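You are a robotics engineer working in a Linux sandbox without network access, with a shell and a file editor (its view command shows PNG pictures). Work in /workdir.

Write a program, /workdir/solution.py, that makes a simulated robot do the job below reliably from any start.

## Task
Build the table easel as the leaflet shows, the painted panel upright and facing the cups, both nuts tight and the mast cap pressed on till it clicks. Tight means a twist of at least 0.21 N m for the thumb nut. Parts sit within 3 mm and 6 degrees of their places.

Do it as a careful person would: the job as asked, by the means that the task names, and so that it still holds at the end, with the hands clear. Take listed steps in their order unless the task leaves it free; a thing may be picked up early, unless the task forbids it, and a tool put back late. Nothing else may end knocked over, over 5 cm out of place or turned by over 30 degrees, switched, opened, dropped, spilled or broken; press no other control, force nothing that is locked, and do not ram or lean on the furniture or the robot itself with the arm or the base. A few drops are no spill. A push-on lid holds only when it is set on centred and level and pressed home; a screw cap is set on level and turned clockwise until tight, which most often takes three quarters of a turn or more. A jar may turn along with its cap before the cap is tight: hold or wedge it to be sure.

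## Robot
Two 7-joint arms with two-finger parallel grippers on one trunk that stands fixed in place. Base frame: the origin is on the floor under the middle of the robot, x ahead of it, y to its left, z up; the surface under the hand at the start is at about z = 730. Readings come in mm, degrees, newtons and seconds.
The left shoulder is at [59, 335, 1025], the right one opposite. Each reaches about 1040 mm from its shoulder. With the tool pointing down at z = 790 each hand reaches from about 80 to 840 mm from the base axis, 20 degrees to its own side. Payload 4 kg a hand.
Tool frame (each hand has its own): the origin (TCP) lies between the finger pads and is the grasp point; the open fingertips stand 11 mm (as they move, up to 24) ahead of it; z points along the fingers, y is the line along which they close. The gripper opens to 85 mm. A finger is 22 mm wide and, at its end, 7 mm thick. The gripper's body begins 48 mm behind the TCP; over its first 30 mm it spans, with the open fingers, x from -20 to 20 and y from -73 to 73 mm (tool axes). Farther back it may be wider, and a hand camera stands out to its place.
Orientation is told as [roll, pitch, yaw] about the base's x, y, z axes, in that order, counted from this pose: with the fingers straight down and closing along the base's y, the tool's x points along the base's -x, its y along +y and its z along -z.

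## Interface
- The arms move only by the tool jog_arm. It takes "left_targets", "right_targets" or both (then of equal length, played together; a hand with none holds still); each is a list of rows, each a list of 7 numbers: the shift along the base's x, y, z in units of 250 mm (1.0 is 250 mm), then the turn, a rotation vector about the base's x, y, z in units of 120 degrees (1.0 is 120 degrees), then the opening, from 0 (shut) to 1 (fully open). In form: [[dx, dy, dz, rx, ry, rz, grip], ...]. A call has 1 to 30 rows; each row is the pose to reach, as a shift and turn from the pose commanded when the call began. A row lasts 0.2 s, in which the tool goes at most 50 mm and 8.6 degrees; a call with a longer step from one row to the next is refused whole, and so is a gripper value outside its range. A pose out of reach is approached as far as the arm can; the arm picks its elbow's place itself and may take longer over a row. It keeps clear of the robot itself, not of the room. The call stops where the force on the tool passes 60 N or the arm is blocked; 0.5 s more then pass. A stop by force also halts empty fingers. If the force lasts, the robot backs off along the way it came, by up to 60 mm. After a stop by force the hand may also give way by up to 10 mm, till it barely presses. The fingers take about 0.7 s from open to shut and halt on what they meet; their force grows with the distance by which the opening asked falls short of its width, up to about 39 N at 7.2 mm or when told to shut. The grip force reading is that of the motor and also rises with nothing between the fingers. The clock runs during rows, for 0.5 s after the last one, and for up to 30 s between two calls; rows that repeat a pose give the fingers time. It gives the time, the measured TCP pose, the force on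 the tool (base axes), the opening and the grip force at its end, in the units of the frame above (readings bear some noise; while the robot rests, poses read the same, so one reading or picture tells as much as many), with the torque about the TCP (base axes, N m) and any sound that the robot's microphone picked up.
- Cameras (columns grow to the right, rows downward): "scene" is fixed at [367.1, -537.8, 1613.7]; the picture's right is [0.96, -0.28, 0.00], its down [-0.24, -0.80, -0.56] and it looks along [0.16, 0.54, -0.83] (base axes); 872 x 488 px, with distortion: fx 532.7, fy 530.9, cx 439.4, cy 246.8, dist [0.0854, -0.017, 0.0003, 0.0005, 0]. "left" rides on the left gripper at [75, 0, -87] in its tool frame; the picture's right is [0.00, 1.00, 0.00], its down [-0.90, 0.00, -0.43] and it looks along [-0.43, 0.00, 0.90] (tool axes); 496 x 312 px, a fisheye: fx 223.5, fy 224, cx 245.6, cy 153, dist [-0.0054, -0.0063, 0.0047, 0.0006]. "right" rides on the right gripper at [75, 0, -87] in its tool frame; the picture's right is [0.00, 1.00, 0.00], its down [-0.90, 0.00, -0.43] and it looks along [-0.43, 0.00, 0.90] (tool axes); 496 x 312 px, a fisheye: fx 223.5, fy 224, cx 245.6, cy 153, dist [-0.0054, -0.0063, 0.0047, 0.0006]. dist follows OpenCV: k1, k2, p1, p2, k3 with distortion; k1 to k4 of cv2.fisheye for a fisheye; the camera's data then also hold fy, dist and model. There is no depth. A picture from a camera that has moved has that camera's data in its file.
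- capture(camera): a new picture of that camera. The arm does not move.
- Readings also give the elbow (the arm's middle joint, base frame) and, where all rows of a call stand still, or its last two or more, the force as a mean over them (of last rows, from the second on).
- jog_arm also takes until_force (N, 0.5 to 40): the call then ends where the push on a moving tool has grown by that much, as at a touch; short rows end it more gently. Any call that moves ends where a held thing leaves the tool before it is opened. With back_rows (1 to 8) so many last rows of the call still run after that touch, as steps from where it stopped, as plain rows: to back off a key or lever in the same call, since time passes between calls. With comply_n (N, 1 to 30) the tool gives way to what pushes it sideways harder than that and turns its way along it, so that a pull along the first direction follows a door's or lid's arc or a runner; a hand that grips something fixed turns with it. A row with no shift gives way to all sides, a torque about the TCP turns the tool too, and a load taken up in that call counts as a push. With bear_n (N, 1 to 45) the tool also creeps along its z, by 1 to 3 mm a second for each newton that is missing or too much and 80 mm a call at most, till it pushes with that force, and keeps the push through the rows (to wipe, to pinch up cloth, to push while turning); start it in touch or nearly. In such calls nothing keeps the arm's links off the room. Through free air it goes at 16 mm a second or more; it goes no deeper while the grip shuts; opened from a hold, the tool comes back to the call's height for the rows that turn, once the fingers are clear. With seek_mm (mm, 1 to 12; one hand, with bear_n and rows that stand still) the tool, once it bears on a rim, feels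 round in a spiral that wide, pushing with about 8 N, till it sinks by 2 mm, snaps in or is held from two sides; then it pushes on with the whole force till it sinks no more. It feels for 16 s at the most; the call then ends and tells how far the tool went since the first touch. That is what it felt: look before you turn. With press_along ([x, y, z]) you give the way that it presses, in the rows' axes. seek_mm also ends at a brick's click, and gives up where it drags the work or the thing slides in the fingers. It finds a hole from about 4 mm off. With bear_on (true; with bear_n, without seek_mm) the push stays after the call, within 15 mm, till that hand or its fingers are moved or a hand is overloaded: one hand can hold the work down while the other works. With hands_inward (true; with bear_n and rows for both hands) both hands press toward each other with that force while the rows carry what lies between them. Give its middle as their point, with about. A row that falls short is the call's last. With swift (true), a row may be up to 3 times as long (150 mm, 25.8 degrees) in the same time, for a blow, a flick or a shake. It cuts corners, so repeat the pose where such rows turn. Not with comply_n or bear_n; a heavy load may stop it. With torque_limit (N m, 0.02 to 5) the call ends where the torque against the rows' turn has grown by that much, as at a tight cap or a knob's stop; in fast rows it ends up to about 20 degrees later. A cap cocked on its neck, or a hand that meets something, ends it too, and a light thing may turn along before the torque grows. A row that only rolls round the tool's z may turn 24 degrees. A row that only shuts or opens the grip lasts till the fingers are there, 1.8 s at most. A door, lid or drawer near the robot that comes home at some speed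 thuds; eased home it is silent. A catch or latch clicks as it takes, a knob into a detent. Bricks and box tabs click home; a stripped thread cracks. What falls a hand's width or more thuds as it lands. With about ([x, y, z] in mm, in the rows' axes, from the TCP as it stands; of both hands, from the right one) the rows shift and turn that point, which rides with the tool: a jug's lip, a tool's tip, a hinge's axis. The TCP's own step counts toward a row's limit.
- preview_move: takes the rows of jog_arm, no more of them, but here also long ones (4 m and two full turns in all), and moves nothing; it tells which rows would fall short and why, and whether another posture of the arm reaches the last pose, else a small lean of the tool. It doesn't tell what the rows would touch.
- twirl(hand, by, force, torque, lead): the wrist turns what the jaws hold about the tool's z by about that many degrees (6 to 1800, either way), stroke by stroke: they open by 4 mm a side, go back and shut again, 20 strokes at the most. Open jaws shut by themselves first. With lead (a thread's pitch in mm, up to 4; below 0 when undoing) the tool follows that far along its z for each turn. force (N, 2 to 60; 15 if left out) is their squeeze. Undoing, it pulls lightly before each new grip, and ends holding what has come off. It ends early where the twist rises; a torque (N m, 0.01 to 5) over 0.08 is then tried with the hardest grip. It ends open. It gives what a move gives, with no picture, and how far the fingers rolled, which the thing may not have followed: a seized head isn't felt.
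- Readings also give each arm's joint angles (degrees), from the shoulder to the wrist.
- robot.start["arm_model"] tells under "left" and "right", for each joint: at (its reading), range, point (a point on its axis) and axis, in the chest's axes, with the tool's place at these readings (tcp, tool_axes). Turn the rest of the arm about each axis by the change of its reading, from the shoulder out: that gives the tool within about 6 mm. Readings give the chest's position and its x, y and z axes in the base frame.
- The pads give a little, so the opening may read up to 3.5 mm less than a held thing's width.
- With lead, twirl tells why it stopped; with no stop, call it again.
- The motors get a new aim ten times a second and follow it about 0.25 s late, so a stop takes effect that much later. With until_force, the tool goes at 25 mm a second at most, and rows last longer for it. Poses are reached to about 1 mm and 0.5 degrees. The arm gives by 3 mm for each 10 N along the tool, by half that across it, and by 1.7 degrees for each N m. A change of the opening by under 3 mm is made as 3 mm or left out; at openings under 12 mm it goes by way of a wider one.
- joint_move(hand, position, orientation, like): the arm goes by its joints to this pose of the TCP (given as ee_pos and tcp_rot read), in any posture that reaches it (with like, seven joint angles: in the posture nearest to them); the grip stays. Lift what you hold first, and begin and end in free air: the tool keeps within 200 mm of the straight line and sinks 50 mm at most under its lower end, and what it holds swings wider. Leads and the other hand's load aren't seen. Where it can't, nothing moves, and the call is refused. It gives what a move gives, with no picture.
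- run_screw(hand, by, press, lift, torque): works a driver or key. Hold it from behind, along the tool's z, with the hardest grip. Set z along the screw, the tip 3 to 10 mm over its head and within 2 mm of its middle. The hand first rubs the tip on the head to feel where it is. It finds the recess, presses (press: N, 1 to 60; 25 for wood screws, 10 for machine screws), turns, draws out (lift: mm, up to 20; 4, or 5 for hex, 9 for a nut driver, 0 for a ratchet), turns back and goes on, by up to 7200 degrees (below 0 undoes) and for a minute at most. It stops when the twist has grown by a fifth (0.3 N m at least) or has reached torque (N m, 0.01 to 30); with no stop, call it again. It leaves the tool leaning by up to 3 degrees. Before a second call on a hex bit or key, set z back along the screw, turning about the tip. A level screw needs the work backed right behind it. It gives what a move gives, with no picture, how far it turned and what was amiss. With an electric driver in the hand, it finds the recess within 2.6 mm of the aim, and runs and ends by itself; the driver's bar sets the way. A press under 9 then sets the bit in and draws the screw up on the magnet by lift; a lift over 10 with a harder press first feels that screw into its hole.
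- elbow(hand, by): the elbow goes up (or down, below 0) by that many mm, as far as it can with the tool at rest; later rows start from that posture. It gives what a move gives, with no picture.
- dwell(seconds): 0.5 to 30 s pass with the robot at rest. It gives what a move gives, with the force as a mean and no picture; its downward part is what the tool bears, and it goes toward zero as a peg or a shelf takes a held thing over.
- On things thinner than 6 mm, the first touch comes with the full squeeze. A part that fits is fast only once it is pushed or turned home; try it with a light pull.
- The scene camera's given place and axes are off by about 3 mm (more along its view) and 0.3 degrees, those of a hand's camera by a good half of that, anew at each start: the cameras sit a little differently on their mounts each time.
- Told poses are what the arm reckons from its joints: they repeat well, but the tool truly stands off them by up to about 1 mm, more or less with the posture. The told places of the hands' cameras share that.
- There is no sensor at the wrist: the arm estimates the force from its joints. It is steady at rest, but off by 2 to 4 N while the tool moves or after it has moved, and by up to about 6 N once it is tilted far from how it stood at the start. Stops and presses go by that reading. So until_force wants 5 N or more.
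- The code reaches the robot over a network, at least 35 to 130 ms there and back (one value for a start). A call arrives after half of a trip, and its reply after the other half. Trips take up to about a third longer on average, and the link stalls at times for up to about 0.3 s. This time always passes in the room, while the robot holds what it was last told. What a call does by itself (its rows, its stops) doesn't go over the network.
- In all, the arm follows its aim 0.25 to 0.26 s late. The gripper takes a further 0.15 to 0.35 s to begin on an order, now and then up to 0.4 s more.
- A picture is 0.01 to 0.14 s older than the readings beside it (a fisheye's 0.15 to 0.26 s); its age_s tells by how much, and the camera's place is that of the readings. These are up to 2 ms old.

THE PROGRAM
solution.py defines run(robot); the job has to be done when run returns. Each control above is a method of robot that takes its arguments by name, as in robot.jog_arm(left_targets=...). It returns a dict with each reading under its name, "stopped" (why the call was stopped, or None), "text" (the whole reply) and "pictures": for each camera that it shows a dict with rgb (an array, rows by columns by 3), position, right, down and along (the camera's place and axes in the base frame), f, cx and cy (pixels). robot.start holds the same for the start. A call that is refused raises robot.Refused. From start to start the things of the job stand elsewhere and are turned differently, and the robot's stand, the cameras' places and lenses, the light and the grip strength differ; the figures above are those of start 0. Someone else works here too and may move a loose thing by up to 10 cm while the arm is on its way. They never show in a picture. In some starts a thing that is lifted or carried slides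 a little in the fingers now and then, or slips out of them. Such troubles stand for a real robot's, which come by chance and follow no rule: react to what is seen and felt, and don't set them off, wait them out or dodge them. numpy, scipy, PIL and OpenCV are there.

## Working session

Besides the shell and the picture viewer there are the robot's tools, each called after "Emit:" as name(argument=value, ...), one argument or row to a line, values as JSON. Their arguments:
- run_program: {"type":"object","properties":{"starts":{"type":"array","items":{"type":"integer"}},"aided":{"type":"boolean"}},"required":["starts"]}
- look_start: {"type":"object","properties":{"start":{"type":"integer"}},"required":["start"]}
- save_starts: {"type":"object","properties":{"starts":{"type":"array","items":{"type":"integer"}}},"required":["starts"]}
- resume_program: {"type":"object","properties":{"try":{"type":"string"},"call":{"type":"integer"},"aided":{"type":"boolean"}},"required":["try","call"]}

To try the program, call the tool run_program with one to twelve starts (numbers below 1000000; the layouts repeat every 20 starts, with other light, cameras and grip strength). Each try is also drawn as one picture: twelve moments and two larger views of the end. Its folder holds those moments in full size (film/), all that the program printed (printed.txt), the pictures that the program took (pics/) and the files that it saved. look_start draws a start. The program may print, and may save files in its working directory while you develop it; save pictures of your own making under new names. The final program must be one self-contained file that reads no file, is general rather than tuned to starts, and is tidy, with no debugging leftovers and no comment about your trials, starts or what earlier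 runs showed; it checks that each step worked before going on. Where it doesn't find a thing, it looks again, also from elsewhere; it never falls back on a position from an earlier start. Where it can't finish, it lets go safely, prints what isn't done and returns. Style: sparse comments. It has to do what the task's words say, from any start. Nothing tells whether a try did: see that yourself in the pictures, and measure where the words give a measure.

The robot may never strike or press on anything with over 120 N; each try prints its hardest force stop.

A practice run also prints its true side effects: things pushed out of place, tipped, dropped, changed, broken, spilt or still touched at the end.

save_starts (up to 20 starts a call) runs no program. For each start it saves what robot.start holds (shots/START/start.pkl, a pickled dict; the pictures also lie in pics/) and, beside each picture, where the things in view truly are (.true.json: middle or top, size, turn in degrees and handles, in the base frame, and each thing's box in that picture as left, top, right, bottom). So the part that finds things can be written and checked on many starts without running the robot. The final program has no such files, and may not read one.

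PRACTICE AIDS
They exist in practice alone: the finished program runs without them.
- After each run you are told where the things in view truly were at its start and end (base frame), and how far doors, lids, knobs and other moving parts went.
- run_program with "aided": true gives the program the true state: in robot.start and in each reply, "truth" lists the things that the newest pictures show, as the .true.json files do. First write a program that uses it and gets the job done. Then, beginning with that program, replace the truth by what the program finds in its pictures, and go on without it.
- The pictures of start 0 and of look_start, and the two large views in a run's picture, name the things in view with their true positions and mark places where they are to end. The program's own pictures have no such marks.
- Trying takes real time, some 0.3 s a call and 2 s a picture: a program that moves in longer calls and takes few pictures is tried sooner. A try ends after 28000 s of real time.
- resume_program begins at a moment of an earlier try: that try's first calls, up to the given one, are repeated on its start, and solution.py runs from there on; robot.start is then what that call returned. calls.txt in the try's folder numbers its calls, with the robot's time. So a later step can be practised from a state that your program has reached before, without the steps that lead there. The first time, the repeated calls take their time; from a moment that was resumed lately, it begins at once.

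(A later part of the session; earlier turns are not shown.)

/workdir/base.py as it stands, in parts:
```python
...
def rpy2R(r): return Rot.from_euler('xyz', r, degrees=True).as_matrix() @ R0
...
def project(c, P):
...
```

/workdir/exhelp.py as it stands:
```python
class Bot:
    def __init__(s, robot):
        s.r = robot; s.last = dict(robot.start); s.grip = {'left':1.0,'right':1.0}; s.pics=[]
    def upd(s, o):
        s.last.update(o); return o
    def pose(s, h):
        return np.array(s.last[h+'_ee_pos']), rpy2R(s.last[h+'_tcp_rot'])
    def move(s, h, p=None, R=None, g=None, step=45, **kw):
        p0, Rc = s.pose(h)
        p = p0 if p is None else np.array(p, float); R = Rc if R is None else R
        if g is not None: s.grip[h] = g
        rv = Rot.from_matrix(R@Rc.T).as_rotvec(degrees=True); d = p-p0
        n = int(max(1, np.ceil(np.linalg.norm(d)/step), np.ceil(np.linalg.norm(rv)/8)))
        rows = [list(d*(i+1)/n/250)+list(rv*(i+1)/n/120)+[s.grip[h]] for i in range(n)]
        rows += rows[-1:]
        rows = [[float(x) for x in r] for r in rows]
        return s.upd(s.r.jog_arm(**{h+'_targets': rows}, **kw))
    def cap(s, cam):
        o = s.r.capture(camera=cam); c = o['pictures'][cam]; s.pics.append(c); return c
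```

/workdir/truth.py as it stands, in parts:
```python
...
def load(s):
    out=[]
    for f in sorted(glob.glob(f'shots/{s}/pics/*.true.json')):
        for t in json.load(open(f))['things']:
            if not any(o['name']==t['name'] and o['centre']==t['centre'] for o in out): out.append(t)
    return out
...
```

View /workdir/tmp/a.png

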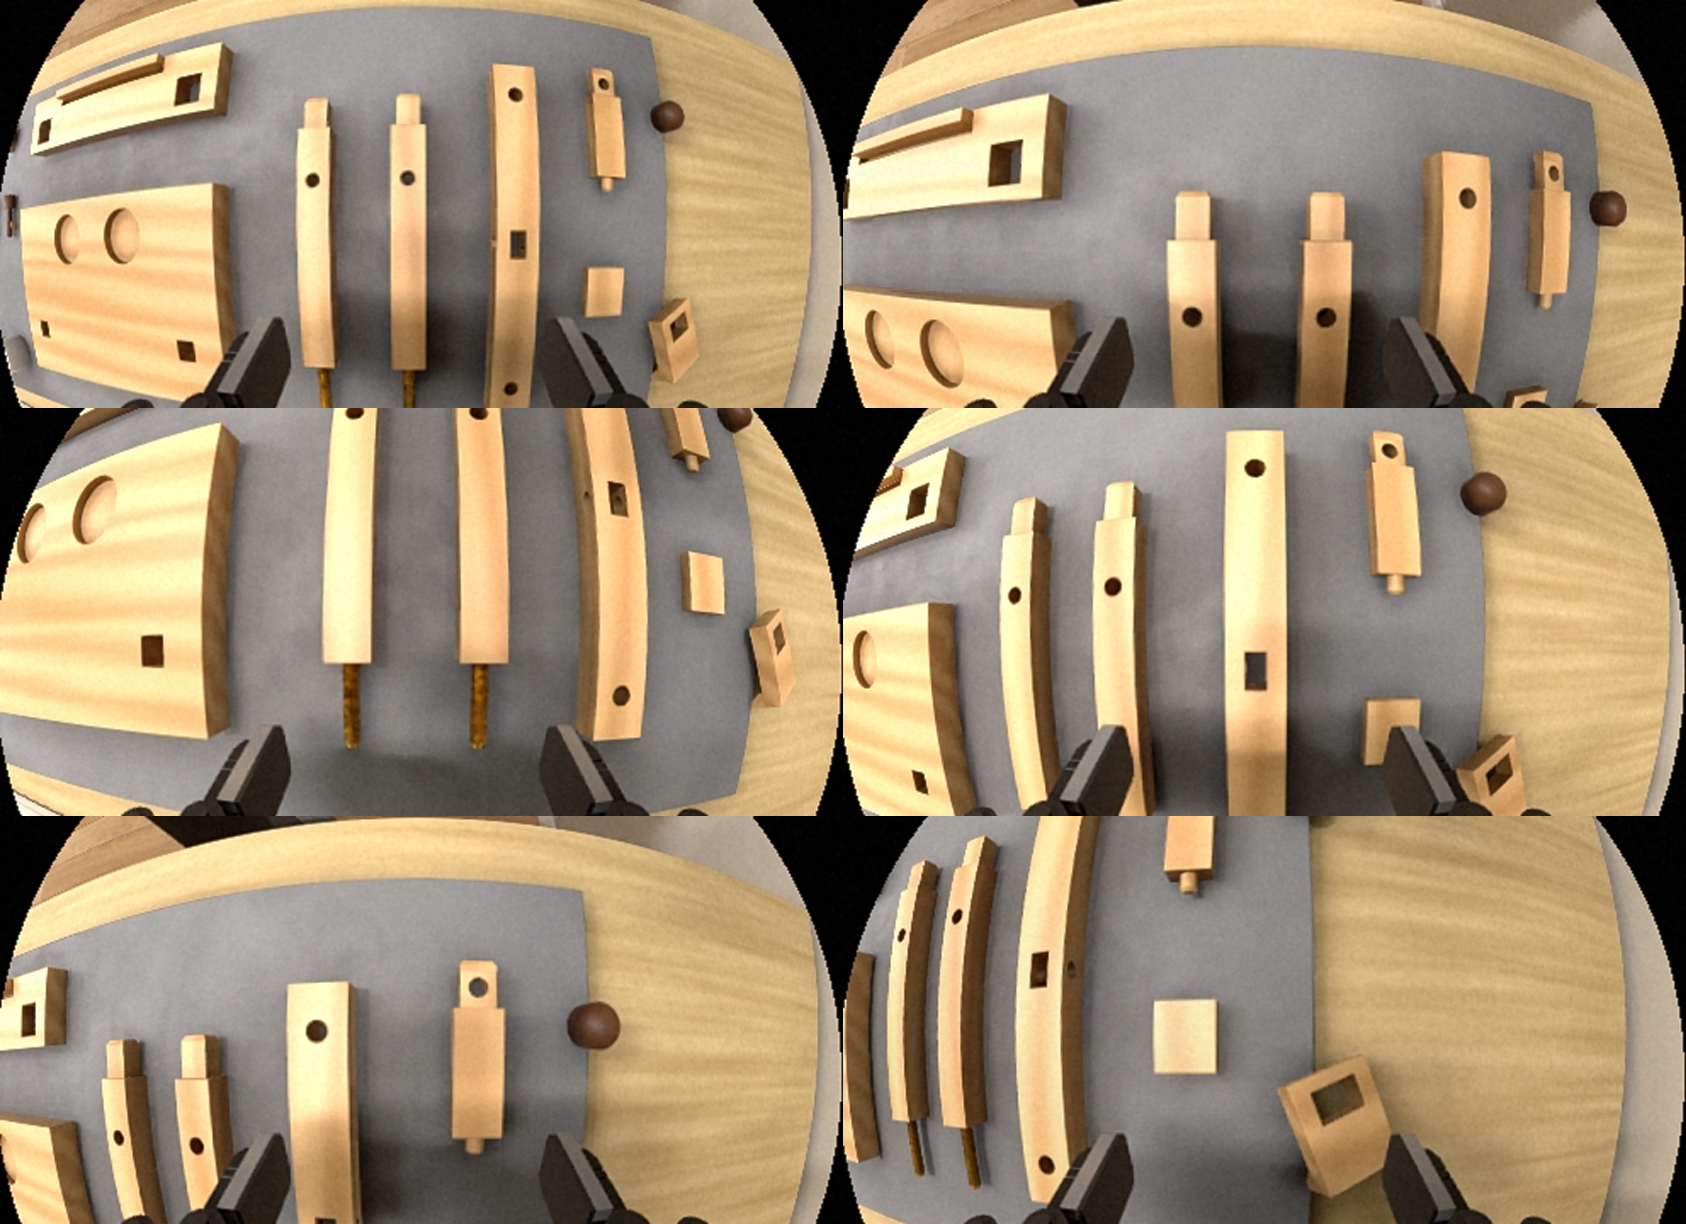

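View /workdir/tmp/b.png

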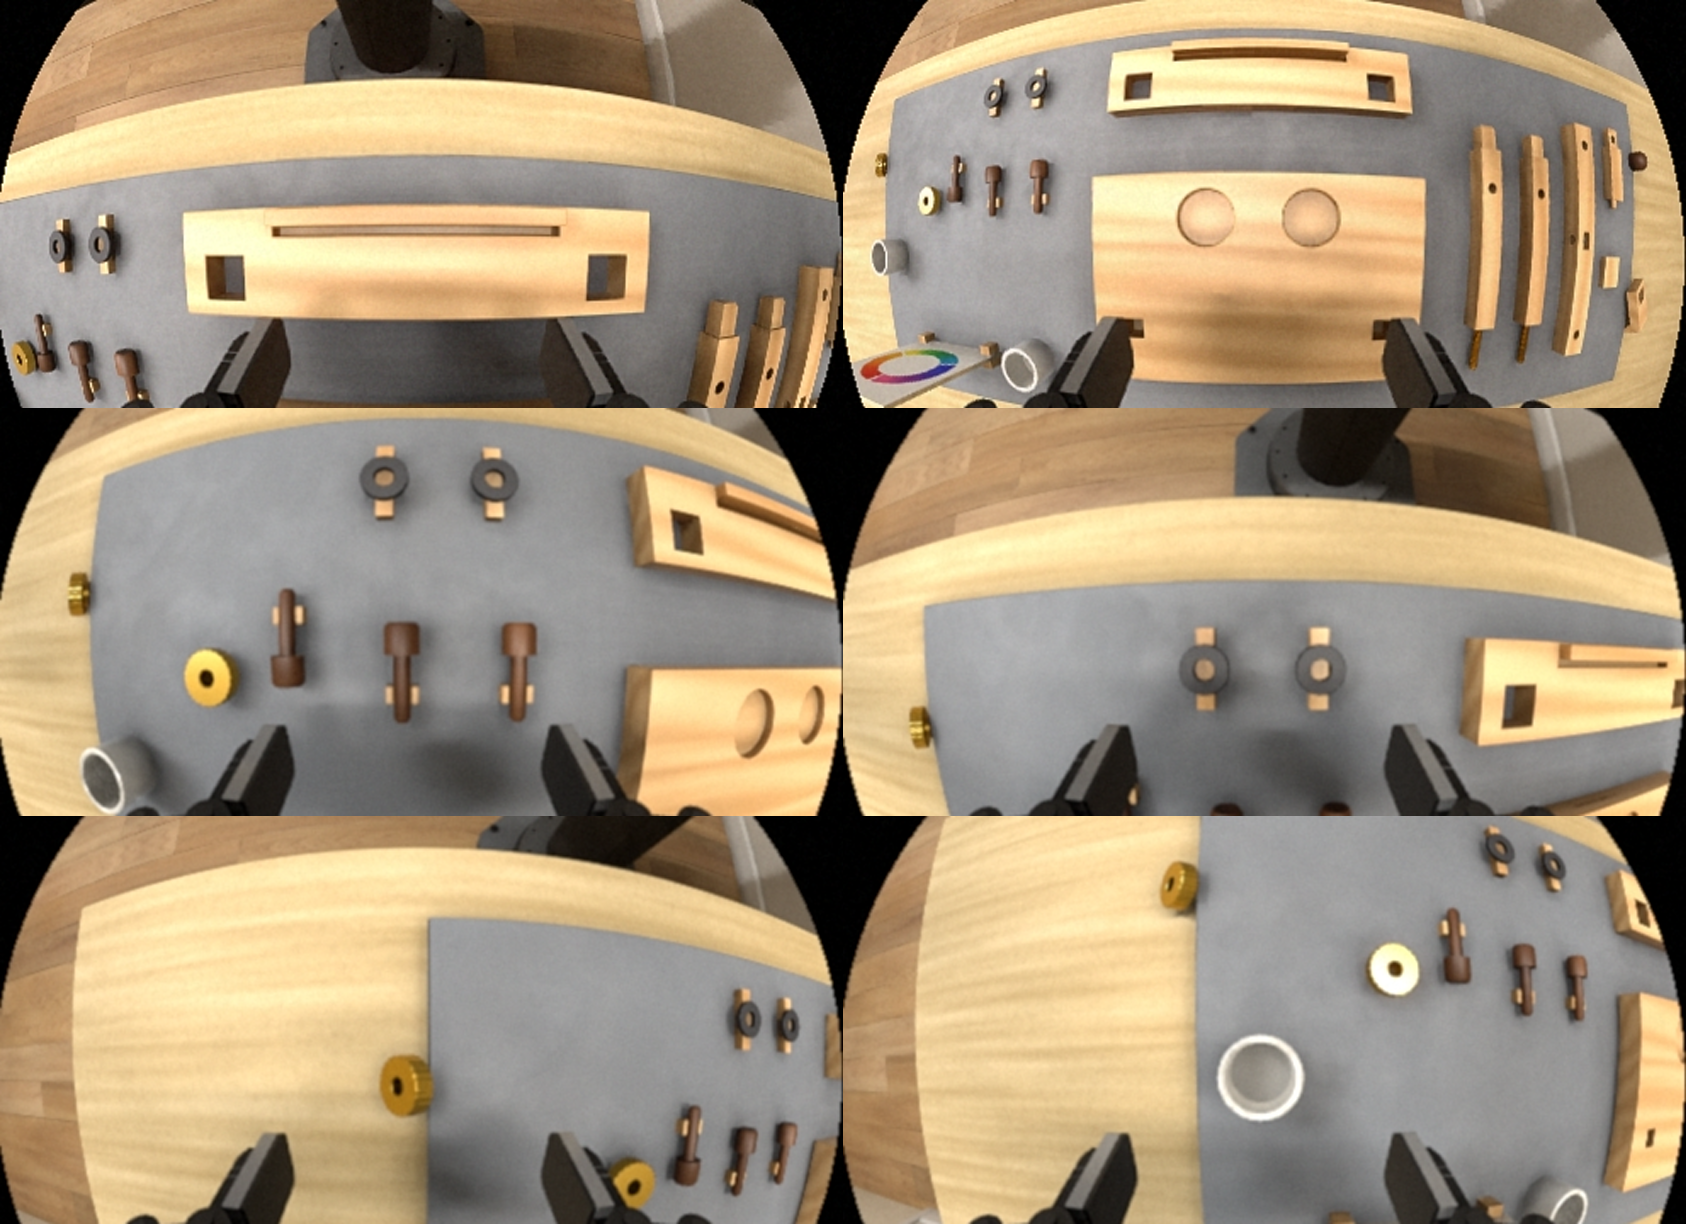

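View /workdir/tmp/c.png

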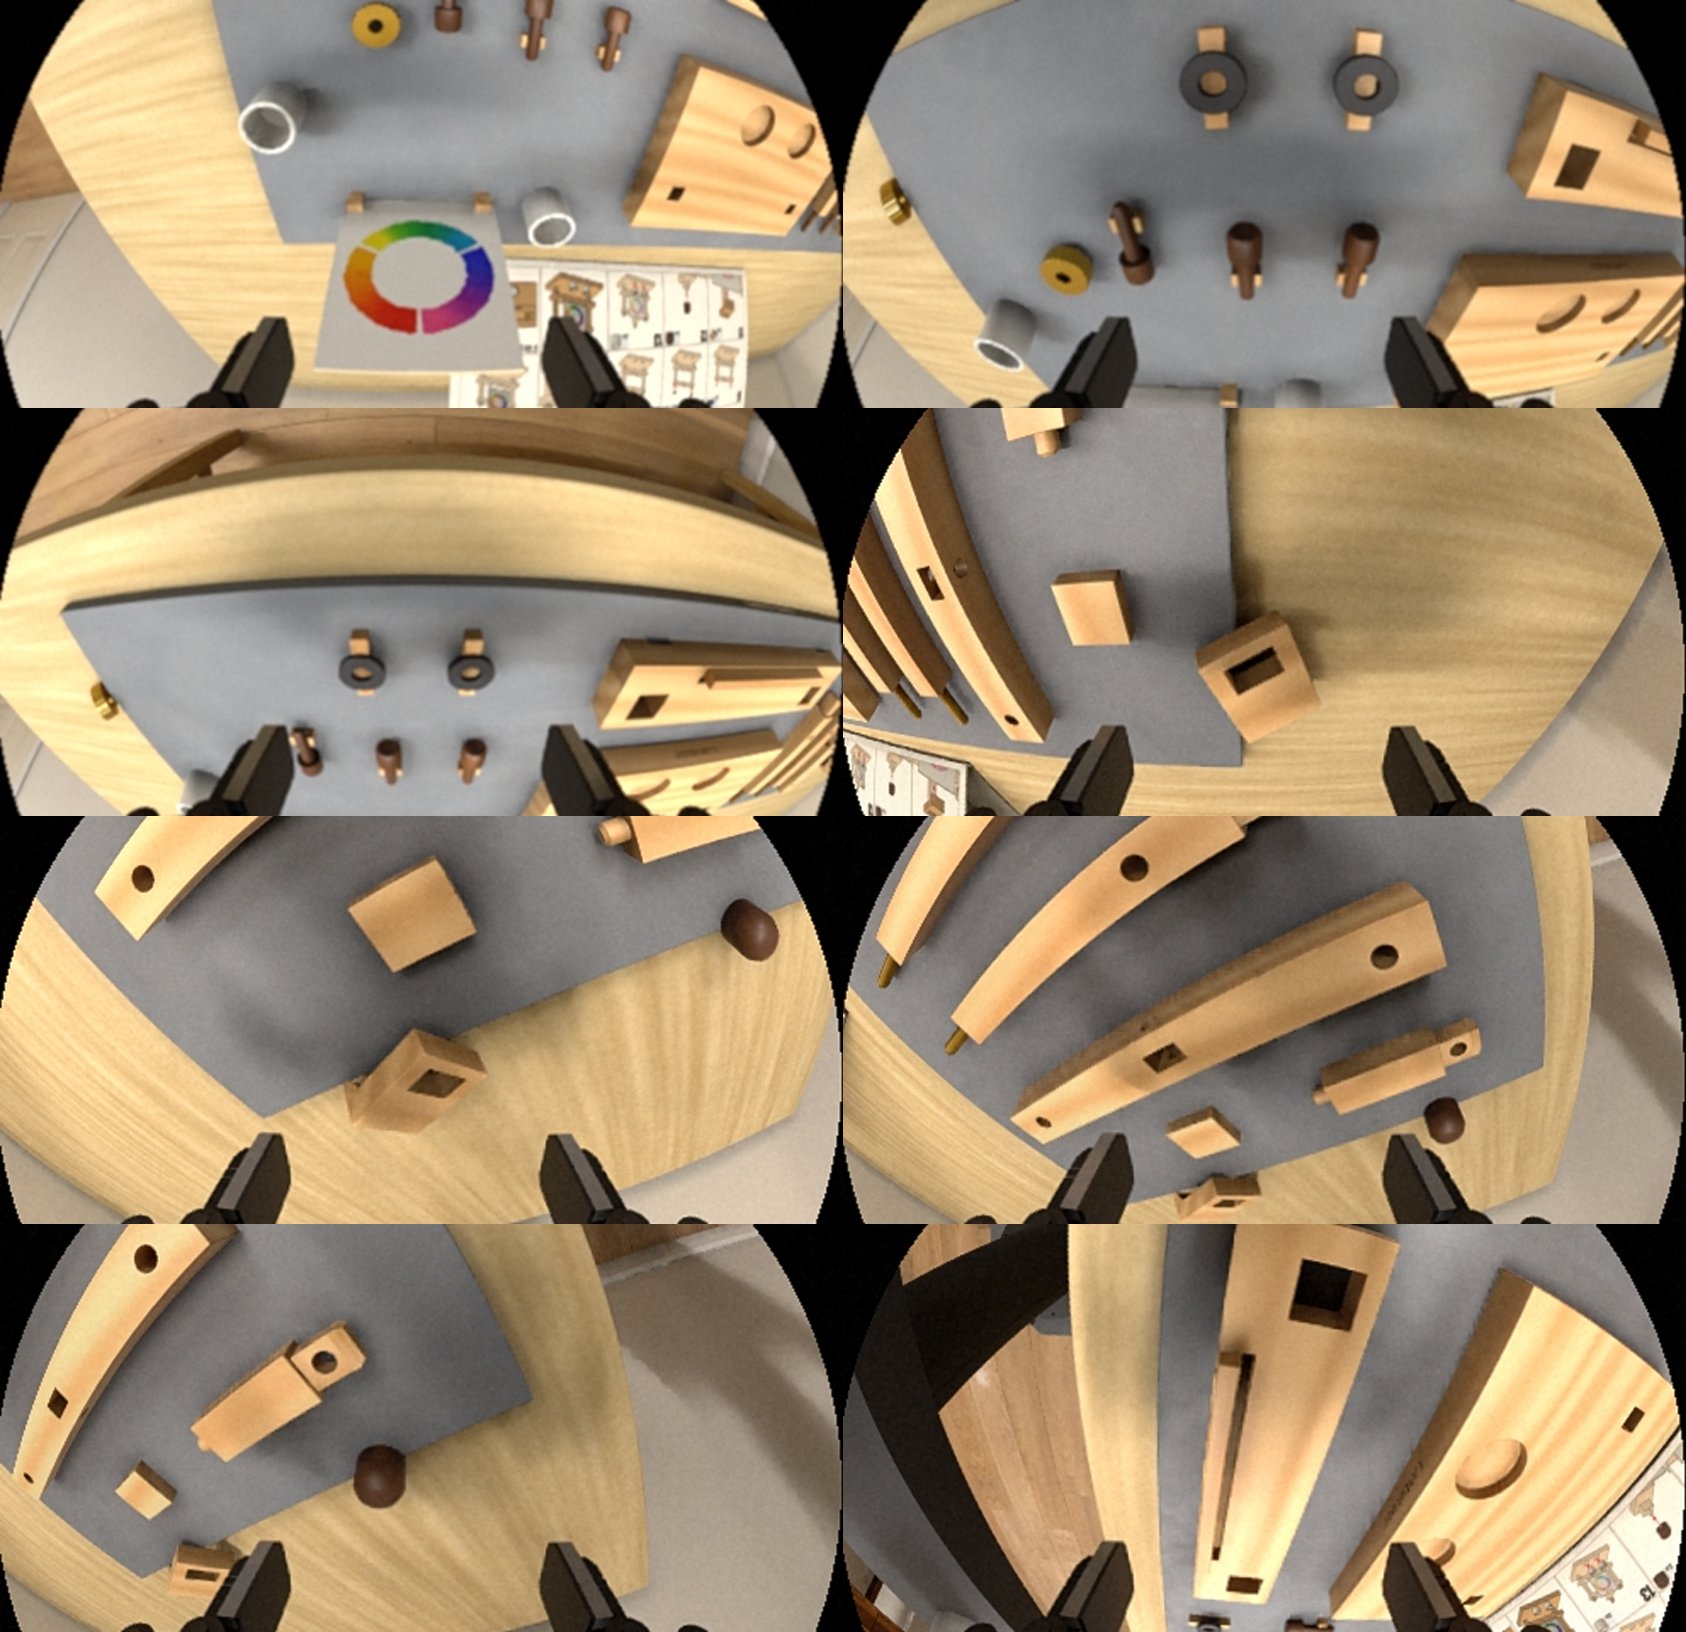

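```bash
cd /workdir; ls -l --time-style=full-iso runs/004_start1 | cut -c30-; cat > rect.py <<'E'
from base import *
def rect(c,z,x0,x1,y0,y1,s=5,grid=10):
    # picture: columns = x, rows = -y
    xs=np.arange(x0,x1,1/s); ys=np.arange(y1,y0,-1/s)
    X,Y=np.meshgrid(xs,ys)
    m=project(c,np.stack([X,Y,np.full_like(X,z)],-1)).astype(np.float32)
    im=cv2.remap(c['rgb'],m[...,0],m[...,1],cv2.INTER_CUBIC)
    if grid:
        for x in range(int(np.ceil(x0/grid))*grid,int(x1),grid):
            u=int((x-x0)*s); cv2.line(im,(u,0),(u,8),(255,0,0),1)
            if x%(2*grid)==0: cv2.putText(im,str(x),(u-12,20),0,0.38,(255,0,0),1)
            for y in range(int(np.ceil(y0/grid))*grid,int(y1),grid): cv2.circle(im,(u,int((y1-y)*s)),1,(0,0,255),-1)
        for y in range(int(np.ceil(y0/grid))*grid,int(y1),grid):
            v=int((y1-y)*s); cv2.putText(im,str(y),(2,v+4),0,0.38,(255,0,0),1)
    return im
def stack(rows,out):
    rs=[]
    for r in rows:
        h=max(i.shape[0] for i in r); rs.append(np.hstack([np.pad(i,((0,h-i.shape[0]),(0,4),(0,0))) for i in r]))
    w=max(r.shape[1] for r in rs)
    cv2.imwrite(out,np.vstack([np.pad(r,((0,4),(0,w-r.shape[1]),(0,0))) for r in rs])[...,::-1])
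E
python3 -c "
from rect import *
p=pickle.load(open('runs/004_start1/pics.pkl','rb'))
stack([[rect(p[1],762,440,540,280,315,8),rect(p[2],762,580,670,280,315,8)],
[rect(p[3],764,420,620,340,380,8)],
[rect(p[4],756,410,520,408,446,8),rect(p[4],752,410,470,460,510,8)],
[rect(p[15],754,390,440,-205,-165,8),rect(p[14],750,470,535,-195,-160,8),rect(p[14],750,460,520,-245,-212,8)]],'tmp/a.png')
stack([[rect(p[8],762,390,460,-70,180,4),rect(p[8],772,390,460,-70,180,4),rect(p[12],766,490,670,-75,185,4)]],'tmp/b.png')
"
```

```text
1132 1970-01-01 00:00:00.000000000 +0000 calls.txt
4096 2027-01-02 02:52:28.058270829 +0000 film
2470 1970-01-01 00:00:00.000000000 +0000 film.png
4096 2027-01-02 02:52:19.245798374 +0000 pics
6957 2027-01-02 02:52:19.258270458 +0000 pics.pkl
1612 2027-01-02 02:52:18.640603181 +0000 printed.txt
4372 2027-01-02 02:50:45.073988417 +0000 solution.py
```

View /workdir/tmp/a.png

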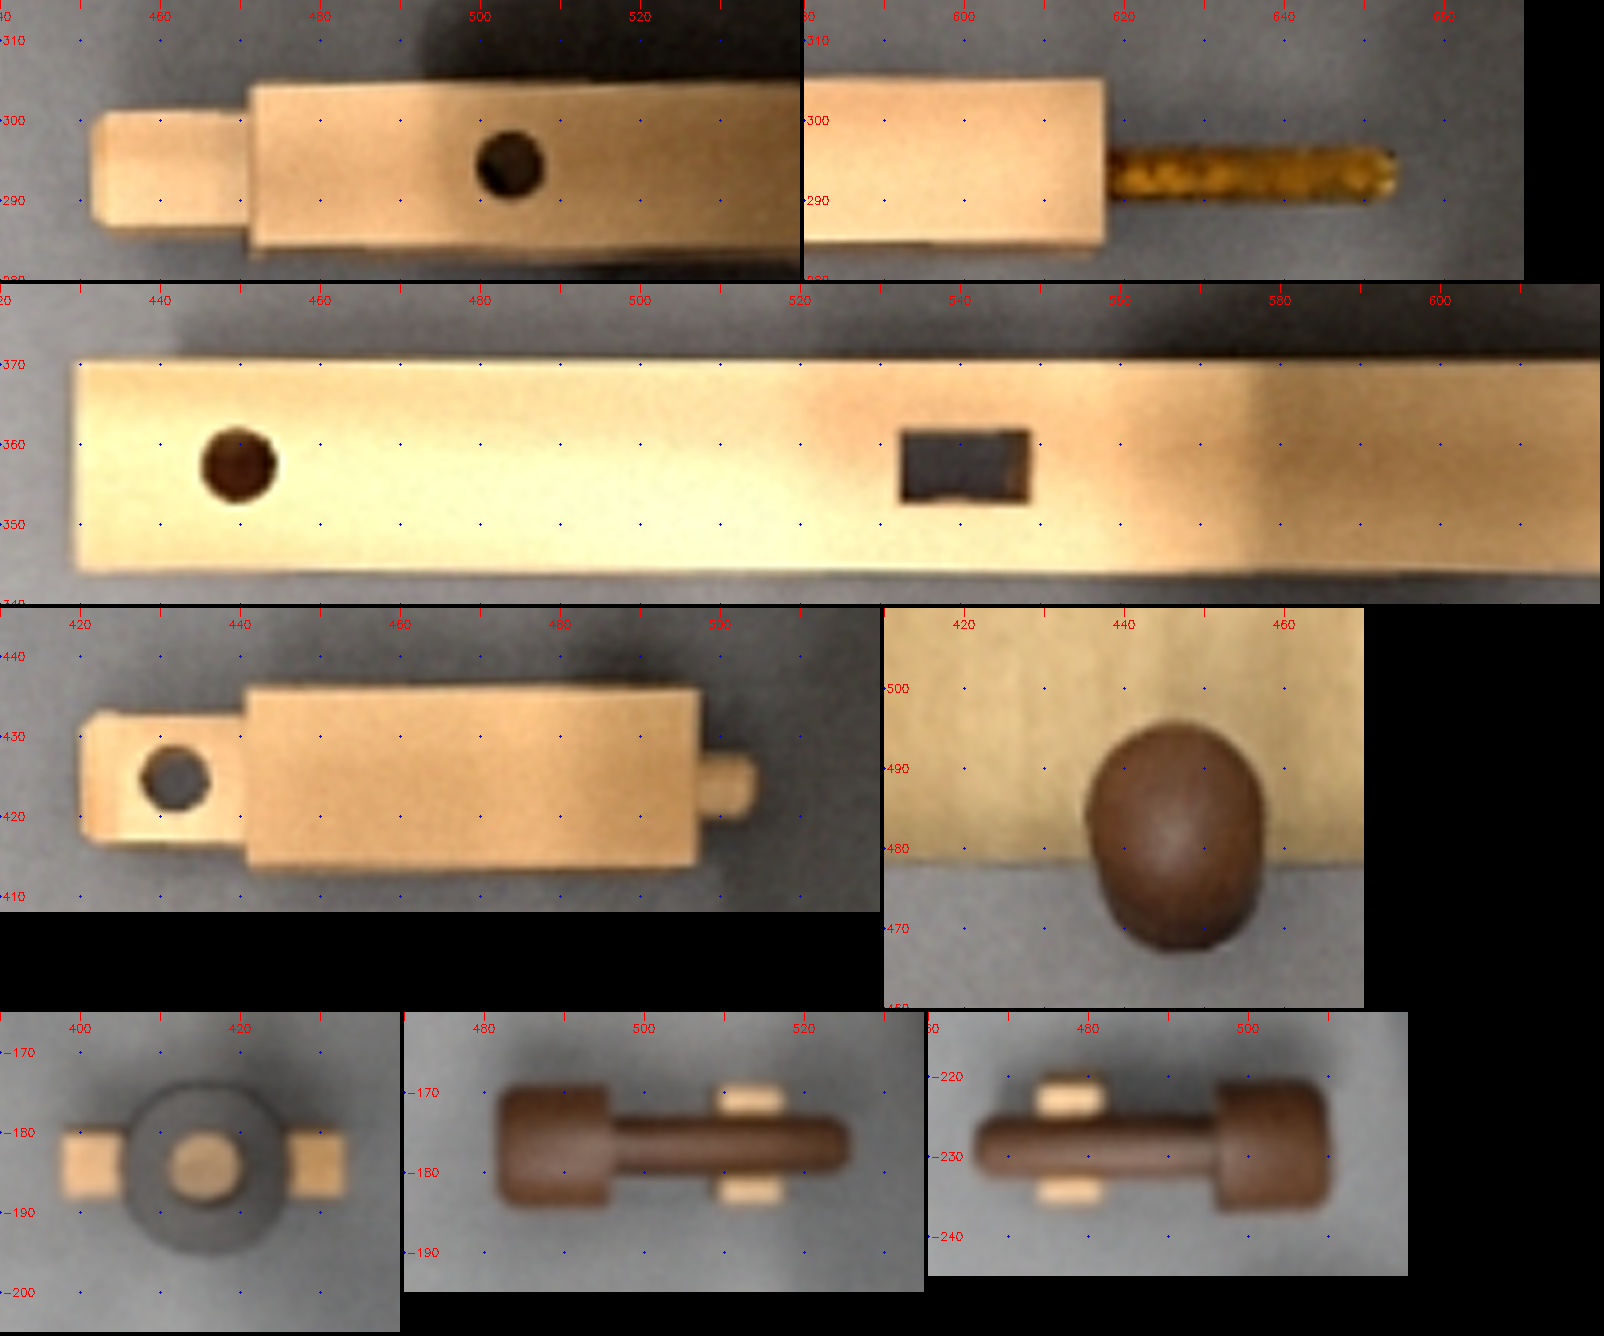

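View /workdir/tmp/b.png

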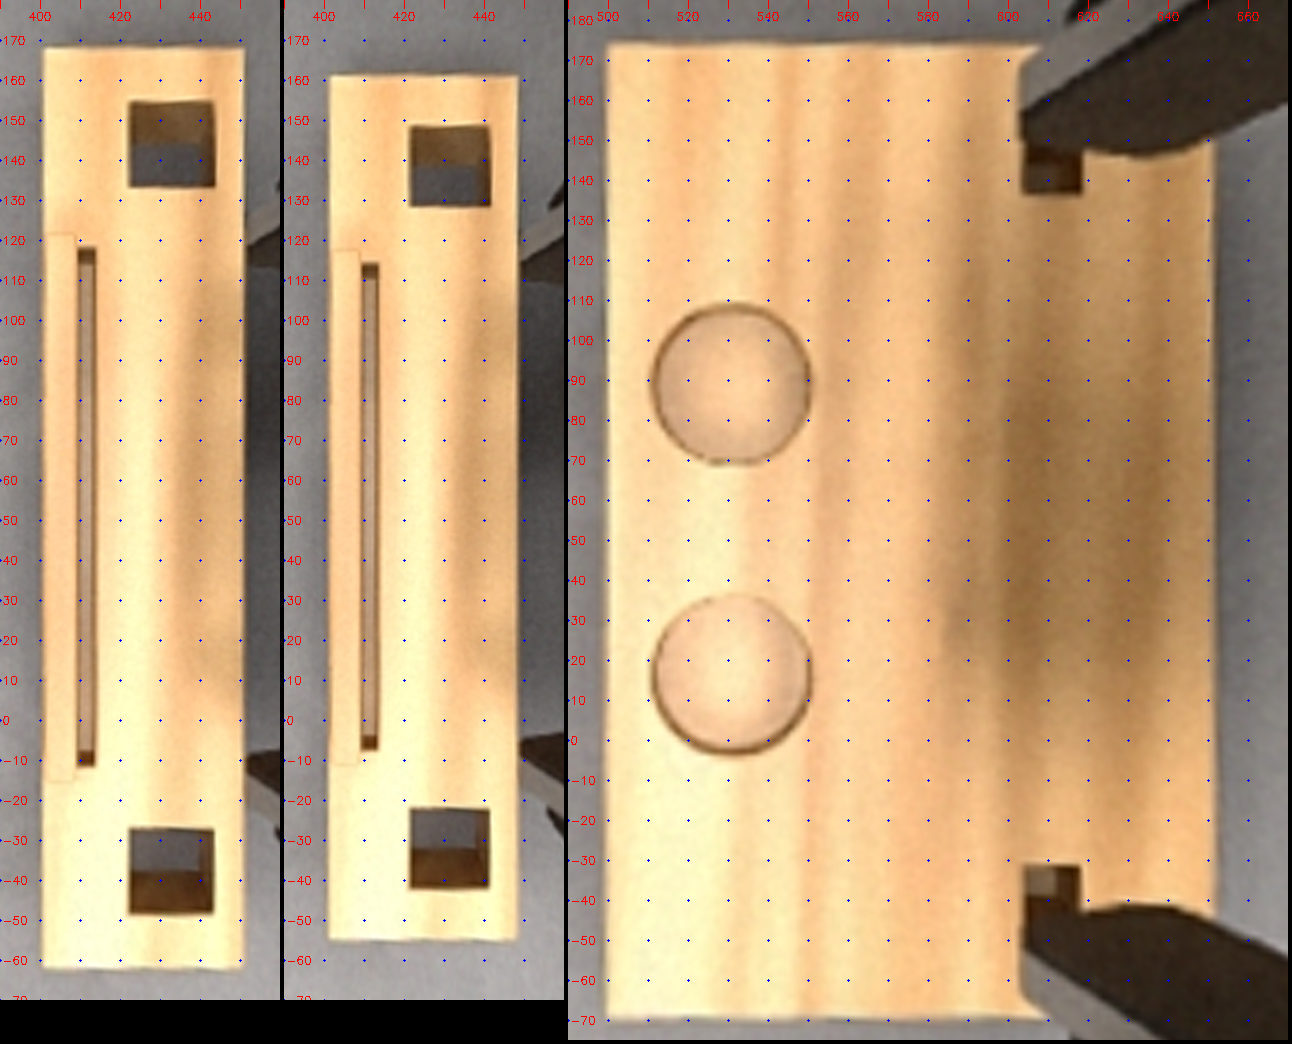

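```bash
cd /workdir
cat > kin.py <<'E'
class Chain:
    def __init__(s, start, h):
        m = start['arm_model'][h]
        s.at = np.radians(m['at']); s.lo, s.hi = np.radians(np.array(m['range']).T)
        s.pt = np.array(m['point'], float) + start['chest position']
        s.ax = np.array(m['axis'], float); s.ax /= np.linalg.norm(s.ax, axis=1, keepdims=True)
        s.tcp = np.array(m['tcp']) + start['chest position']
        s.R = np.array(m['tool_axes'], float).T
        s.K = [np.array([[0,-a[2],a[1]],[a[2],0,-a[0]],[-a[1],a[0],0]]) for a in s.ax]
        s.K2 = [k@k for k in s.K]
    def fk(s, q):
        R = np.eye(3); t = np.zeros(3); P = []; A = []
        for i in range(7):
            P.append(R@s.pt[i]+t); A.append(R@s.ax[i])
            d = q[i]-s.at[i]
            R = R@(np.eye(3)+np.sin(d)*s.K[i]+(1-np.cos(d))*s.K2[i])
            t = P[-1]-R@s.pt[i]
        return R@s.tcp+t, R@s.R, np.array(P), np.array(A)
E
cat base.py kin.py > /tmp/k.py; cat >> /tmp/k.py <<'E'
np.set_printoptions(precision=3,suppress=True,linewidth=150)
for st in (0,10):
  d=pickle.load(open(f'shots/{st}/start.pkl','rb'))
  for h in ('left','right'):
    c=Chain(d,h); p,R,P,A=c.fk(np.zeros(7)); print(h,p); print(R); print(np.hstack([P,A]))
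E
python3 /tmp/k.py | head -26
cat base.py exhelp.py > solution.py; cat >> solution.py <<'E'
def run(robot):
    b = Bot(robot)
    b.move('right', [350,-450,1080])
    def go(p,rpy,pre=None):
        R=rpy2R(rpy) if pre is None else Rot.from_euler('y',pre,degrees=True).as_matrix()@rpy2R(rpy)
        o=b.move('left',p,R); print(p,rpy,pre,'t',o['t'],o['left_ee_pos'],o['left_joint angles'],o['left_elbow'],o['stopped'])
        ex=[l for l in o['text'].split('\n') if not l.startswith(('left_','right_','chest','t:'))]
        print('   ',ex)
    go([550,300,900],[0,0,0])
    go([550,300,900],[0,30,0])
    go([550,300,950],[0,0,0])
    go([610,145,950],[0,-60,0])
    go([610,-35,950],[0,-60,0])
    go([510,55,950],[0,-60,0])
    go([510,55,950],[0,-85,0])
    go([510,300,950],[0,0,0])
    go([510,300,950],[0,0,90])
    go([510,300,950],[0,0,180])
    go([510,300,950],[0,0,180],30)
    go([610,145,950],[0,0,180],-60)
    go([510,55,950],[0,0,180],-85)
    go([510,300,950],[0,0,180])
    go([450,600,850],[0,0,180])
    go([450,600,850],[0,0,270])
    go([450,-100,900],[0,0,270])
    o=robot.preview_move(left_targets=[[1.5,0,0,0,0,0,1.0]]); print({k:v for k,v in o.items() if k!='truth'})
    o=robot.preview_move(left_targets=[[0,0,0,0,0,0.5,1.0],[0,0,0,0,0,1.0,1.0],[0,0,0,0,0,1.4,1.0]]); print(o['text'])
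    o=robot.joint_move(hand='left',position=[500,300,1000],orientation=[0,0,0],like=[-7.2, 20.9, -26.1, 87.8, 9.4, 73.6, 159.8]); print(o['text'])
    b.cap('scene')
E
```

```text
left [  59.996  328.65  2069.378]
[[-1. -0. -0.]
 [ 0. -1. -0.]
 [-0. -0.  1.]]
[[  60.1    330.1    896.4      0.       0.      -1.   ]
 [  60.065  335.446 1024.8     -0.       1.       0.   ]
 [  60.052  341.86  1235.214   -0.       0.       1.   ]
 [  60.076  335.468 1445.529   -0.       1.       0.   ]
 [  60.032  329.113 1653.919    0.      -0.       1.   ]
 [  60.012  328.891 1759.877   -0.       1.       0.   ]
 [  59.984  328.699 1927.377   -0.      -0.       1.   ]]
right [  60.041 -328.617 2069.402]
[[-1. -0.  0.]
 [ 0. -1.  0.]
 [ 0.  0.  1.]]
[[  60.1   -329.9    896.4      0.       0.       1.   ]
 [  60.114 -335.26  1024.8      0.       1.       0.   ]
 [  60.106 -341.61  1235.171   -0.      -0.      -1.   ]
 [  60.072 -335.217 1445.536    0.       1.       0.   ]
 [  60.058 -328.869 1653.982   -0.       0.      -1.   ]
 [  60.061 -328.738 1759.902    0.       1.       0.   ]
 [  60.07  -328.603 1927.402   -0.      -0.      -1.   ]]
left [  60.021  328.619 2069.541]
[[-1.  0. -0.]
 [-0. -1. -0.]
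 [-0.  0.  1.]]
```

Emit:
run_program(
  starts=[1],
  aided=true,
)

```text
start 1: the program ran to its end; ended at 63 s after 22 calls; force stops 0; side effects: none; picture: runs/005_start1/film.png
truly, at the start (base frame, mm): easel upright middle [552.0, 240.0, 752.0], turned -90.0 degrees; thick washer middle [415.0, -135.0, 752.0], turned -90.0 degrees; white water cup middle [559.0, -340.0, 759.0], turned 136.0 degrees; easel upright middle [552.0, 296.0, 752.0], turned -90.0 degrees; thick washer middle [415.0, -185.0, 752.0], turned -90.0 degrees; white water cup middle [651.0, -141.0, 759.0], turned 17.0 degrees; dark peg middle [503.0, -125.0, 750.0], turned -90.0 degrees; dark peg middle [503.0, -177.0, 750.0], turned -90.0 degrees; dark peg middle [487.0, -229.0, 750.0], turned -90.0 degrees; grooved ledge middle [425.0, 55.0, 757.0], turned -90.0 degrees; easel cross rail middle [540.0, 360.0, 753.0], turned 0.0 degrees; short mast middle [462.0, 427.0, 749.0], turned -90.0 degrees; painted panel middle [648.0, -245.0, 817.0], turned -90.0 degrees; panel clamp middle [612.0, 495.0, 746.0], turned 111.0 degrees; thumb nut middle [454.0, -384.0, 742.0], turned -116.0 degrees; thumb nut middle [505.0, -270.0, 749.0], turned -13.0 degrees
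truly, at the end (base frame, mm): easel upright middle [552.0, 240.0, 752.0], turned -90.0 degrees; thick washer middle [415.0, -135.0, 752.0], turned -90.0 degrees; white water cup middle [559.0, -340.0, 759.0], turned 136.0 degrees; easel upright middle [552.0, 296.0, 752.0], turned -90.0 degrees; thick washer middle [415.0, -185.0, 752.0], turned -90.0 degrees; white water cup middle [651.0, -141.0, 759.0], turned 17.0 degrees; dark peg middle [503.0, -125.0, 750.0], turned -90.0 degrees; dark peg middle [503.0, -177.0, 750.0], turned -90.0 degrees; dark peg middle [487.0, -229.0, 750.0], turned -90.0 degrees; grooved ledge middle [425.0, 55.0, 757.0], turned -90.0 degrees; easel cross rail middle [540.0, 360.0, 753.0], turned 0.0 degrees; short mast middle [462.0, 427.0, 749.0], turned -90.0 degrees; painted panel middle [648.0, -245.0, 817.0], turned -90.0 degrees; panel clamp middle [612.0, 495.0, 746.0], turned 111.0 degrees; thumb nut middle [454.0, -384.0, 742.0], turned -116.0 degrees; thumb nut middle [505.0, -270.0, 749.0], turned -13.0 degrees
n about the tool's z of: [210.0, -210.0]"]
[610, 145, 950] [0, 0, 180] -60 t 31.8 [610.4, 144.5, 950.8] [75.6, 43.3, 62.8, 127.5, 8.4, -25.3, -49.7] [140.9, 49.1, 1327.2] None
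    ["left joints allow a turn about the tool's z of: [340.0, -260.0]"]
[510, 55, 950] [0, 0, 180] -85 t 34.7 [509.9, 54.9, 949.7] [97.0, 62.3, 48.4, 133.4, -57.4, -49.4, -24.5] [22.0, -43.0, 1216.1] None
    ["left joints allow a turn about the tool's z of: [0.0, -170.0]"]
[510, 300, 950] [0, 0, 180] None t 37.9 [509.9, 300.9, 949.4] [28.2, 27.0, 36.6, 94.8, -17.7, 64.2, 13.4] [233.9, 244.1, 1397.9] None
    ["left joints allow a turn about the tool's z of: [240.0, -230.0]"]
[450, 600, 850] [0, 0, 180] None t 40.3 [449.3, 599.6, 850.3] [-13.9, 37.3, 32.3, 98.3, -24.4, 51.3, 56.2] [308.1, 398.1, 1358.0] None
    ["left joints allow a turn about the tool's z of: [190.0, -270.0]"]
[450, 600, 850] [0, 0, 270] None t 43.5 [450.7, 599.4, 850.2] [-1.0, 44.9, 55.9, 98.5, -42.2, 60.2, -18.3] [360.0, 343.0, 1318.9] None
    ["left joints allow a turn about the tool's z of: [280.0, -180.0]"]
[450, -100, 900] [0, 0, 270] None t 47.7 [450.0, -99.8, 899.6] [75.0, 54.1, 61.4, 70.4, -46.1, 80.3, -107.8] [158.0, 0.1, 1266.9] None
    ["left joints allow a turn about the tool's z of: [340.0, -70.0]"]
{'stopped': None, 'text': 'left hand would fall short: row 1 (row 1: joint 4 at its end (1 is at the shoulder); short by 194.0 mm and 0.0 degrees; no clear posture reaches the last pose from here)', 'left hand would fall short': 'row 1 (row 1: joint 4 at its end (1 is at the shoulder); short by 194.0 mm and 0.0 degrees; no clear posture reaches the last pose from here)', 'pictures': {}}
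left hand would fall short: row 2, 3 (row 2: joint 7 at its end (1 is at the shoulder); short by 0.0 mm and 39.0 degrees; another posture of the arm reaches the last pose)
t: 62.5
left_ee_pos: [500.3, 300.2, 1000.0]
left_tcp_rot: [-0.2, -0.2, 0.2]
left_ft_force: [1.5, -1.8, 1.6]
left_moment: [0.19, 0.1, 0.02]
left_opening: 85.0
left_grasp_force: 0.0
left_joint angles: [-13.5, 22.3, -24.4, 89.6, 9.4, 69.9, 167.2]
left_elbow: [211.1, 372.2, 1415.0]
right_ee_pos: [349.8, -450.2, 1080.5]
right_tcp_rot: [0.0, -0.1, 0.0]
right_ft_force: [-0.6, 0.7, -0.7]
right_moment: [0.0, -0.14, 0.0]
right_opening: 85.0
right_grasp_force: 0.1
right_joint angles: [-93.7, 22.3, -95.8, 98.1, 22.2, 84.6, 175.3]
right_elbow: [38.0, -482.0, 1417.1]
chest position: [-0.1, -0.1, 1024.8]
chest axes: [[1.0, 0.0, 0.0], [0.0, 1.0, 0.0], [0.0, 0.0, 1.0]]
```

```bash
cd /workdir; head -24 runs/005_start1/printed.txt | cut -c1-220; tail -6 runs/005_start1/calls.txt
```

```text
[550, 300, 900] [0, 0, 0] None t 4.0 [550.4, 300.3, 900.0] [-20.5, 39.0, -39.8, 89.0, 27.1, 61.9, 154.0] [301.9, 428.0, 1354.9] None
    ["left joints allow a turn about the tool's z of: [50.0, -360.0]"]
[550, 300, 900] [0, 30, 0] None t 5.6 [550.0, 299.6, 899.6] [-10.1, 59.7, -35.8, 51.9, 22.3, 104.4, 162.0] [415.1, 399.9, 1240.9] None
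    ["left joints allow a turn about the tool's z of: [20.0, -360.0]"]
[550, 300, 950] [0, 0, 0] None t 7.2 [549.2, 299.6, 950.4] [-21.1, 35.6, -41.4, 84.4, 24.2, 69.3, 156.0] [283.0, 423.9, 1369.1] None
    ["left joints allow a turn about the tool's z of: [50.0, -360.0]"]
[610, 145, 950] [0, -60, 0] None t 11.0 [610.8, 145.1, 949.9] [25.4, 30.2, -10.4, 125.5, 130.6, 44.7, 25.8] [253.0, 245.1, 1388.9] None
    ["left joints allow a turn about the tool's z of: [210.0, -260.0]"]
[610, -35, 950] [0, -60, 0] None t 13.0 [609.3, -34.9, 950.1] [44.3, 39.9, -11.9, 102.2, 101.5, 50.3, 46.9] [256.2, 146.0, 1348.0] None
    ["left joints allow a turn about the tool's z of: [130.0, -230.0]"]
[510, 55, 950] [0, -60, 0] None t 14.4 [510.6, 55.1, 950.4] [45.7, 30.0, -14.1, 126.9, 108.1, 56.1, 28.7] [209.9, 183.9, 1390.0] None
    ["left joints allow a turn about the tool's z of: [150.0, -210.0]"]
[510, 55, 950] [0, -85, 0] None t 16.0 [510.4, 55.3, 949.4] [56.8, 51.2, -7.6, 132.0, 118.3, 91.5, 0.3] [244.0, 59.1, 1289.2] None
    ["left joints allow a turn about the tool's z of: [190.0, -190.0]"]
[510, 300, 950] [0, 0, 0] None t 20.3 [509.9, 300.3, 950.3] [-26.5, 32.1, -47.0, 92.7, 25.1, 66.2, 153.4] [253.1, 433.9, 1384.0] None
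    ["left joints allow a turn about the tool's z of: [60.0, -360.0]"]
[510, 300, 950] [0, 0, 90] None t 23.5 [509.5, 299.1, 950.3] [-12.6, 26.7, -24.1, 93.0, 11.8, 63.1, 75.4] [241.0, 376.9, 1402.0] None
    ["left joints allow a turn about the tool's z of: [150.0, -320.0]"]
[510, 300, 950] [0, 0, 180] None t 26.7 [510.0, 300.5, 949.8] [1.6, 24.6, -2.6, 93.7, 1.1, 61.9, -4.6] [234.9, 330.0, 1408.1] None
    ["left joints allow a turn about the tool's z of: [240.0, -230.0]"]
[510, 300, 950] [0, 0, 180] 30 t 28.4 [509.9, 300.0, 949.6] [2.1, 46.6, -1.8, 61.2, -0.1, 102.0, -3.5] [366.1, 324.0, 1314.0] None
    ["left joints allow a turn about the tool's z of: [210.0, -210.0]"]
[610, 145, 950] [0, 0, 180] -60 t 31.8 [610.4, 144.5, 950.8] [75.6, 43.3, 62.8, 127.5, 8.4, -25.3, -49.7] [140.9, 49.1, 1327.2] None
    ["left joints allow a turn about the tool's z of: [340.0, -260.0]"]
17 43.5 s jog_arm
18 47.7 s jog_arm
19 47.8 s preview_move
20 47.9 s preview_move
21 62.5 s joint_move
22 62.6 s capture
```

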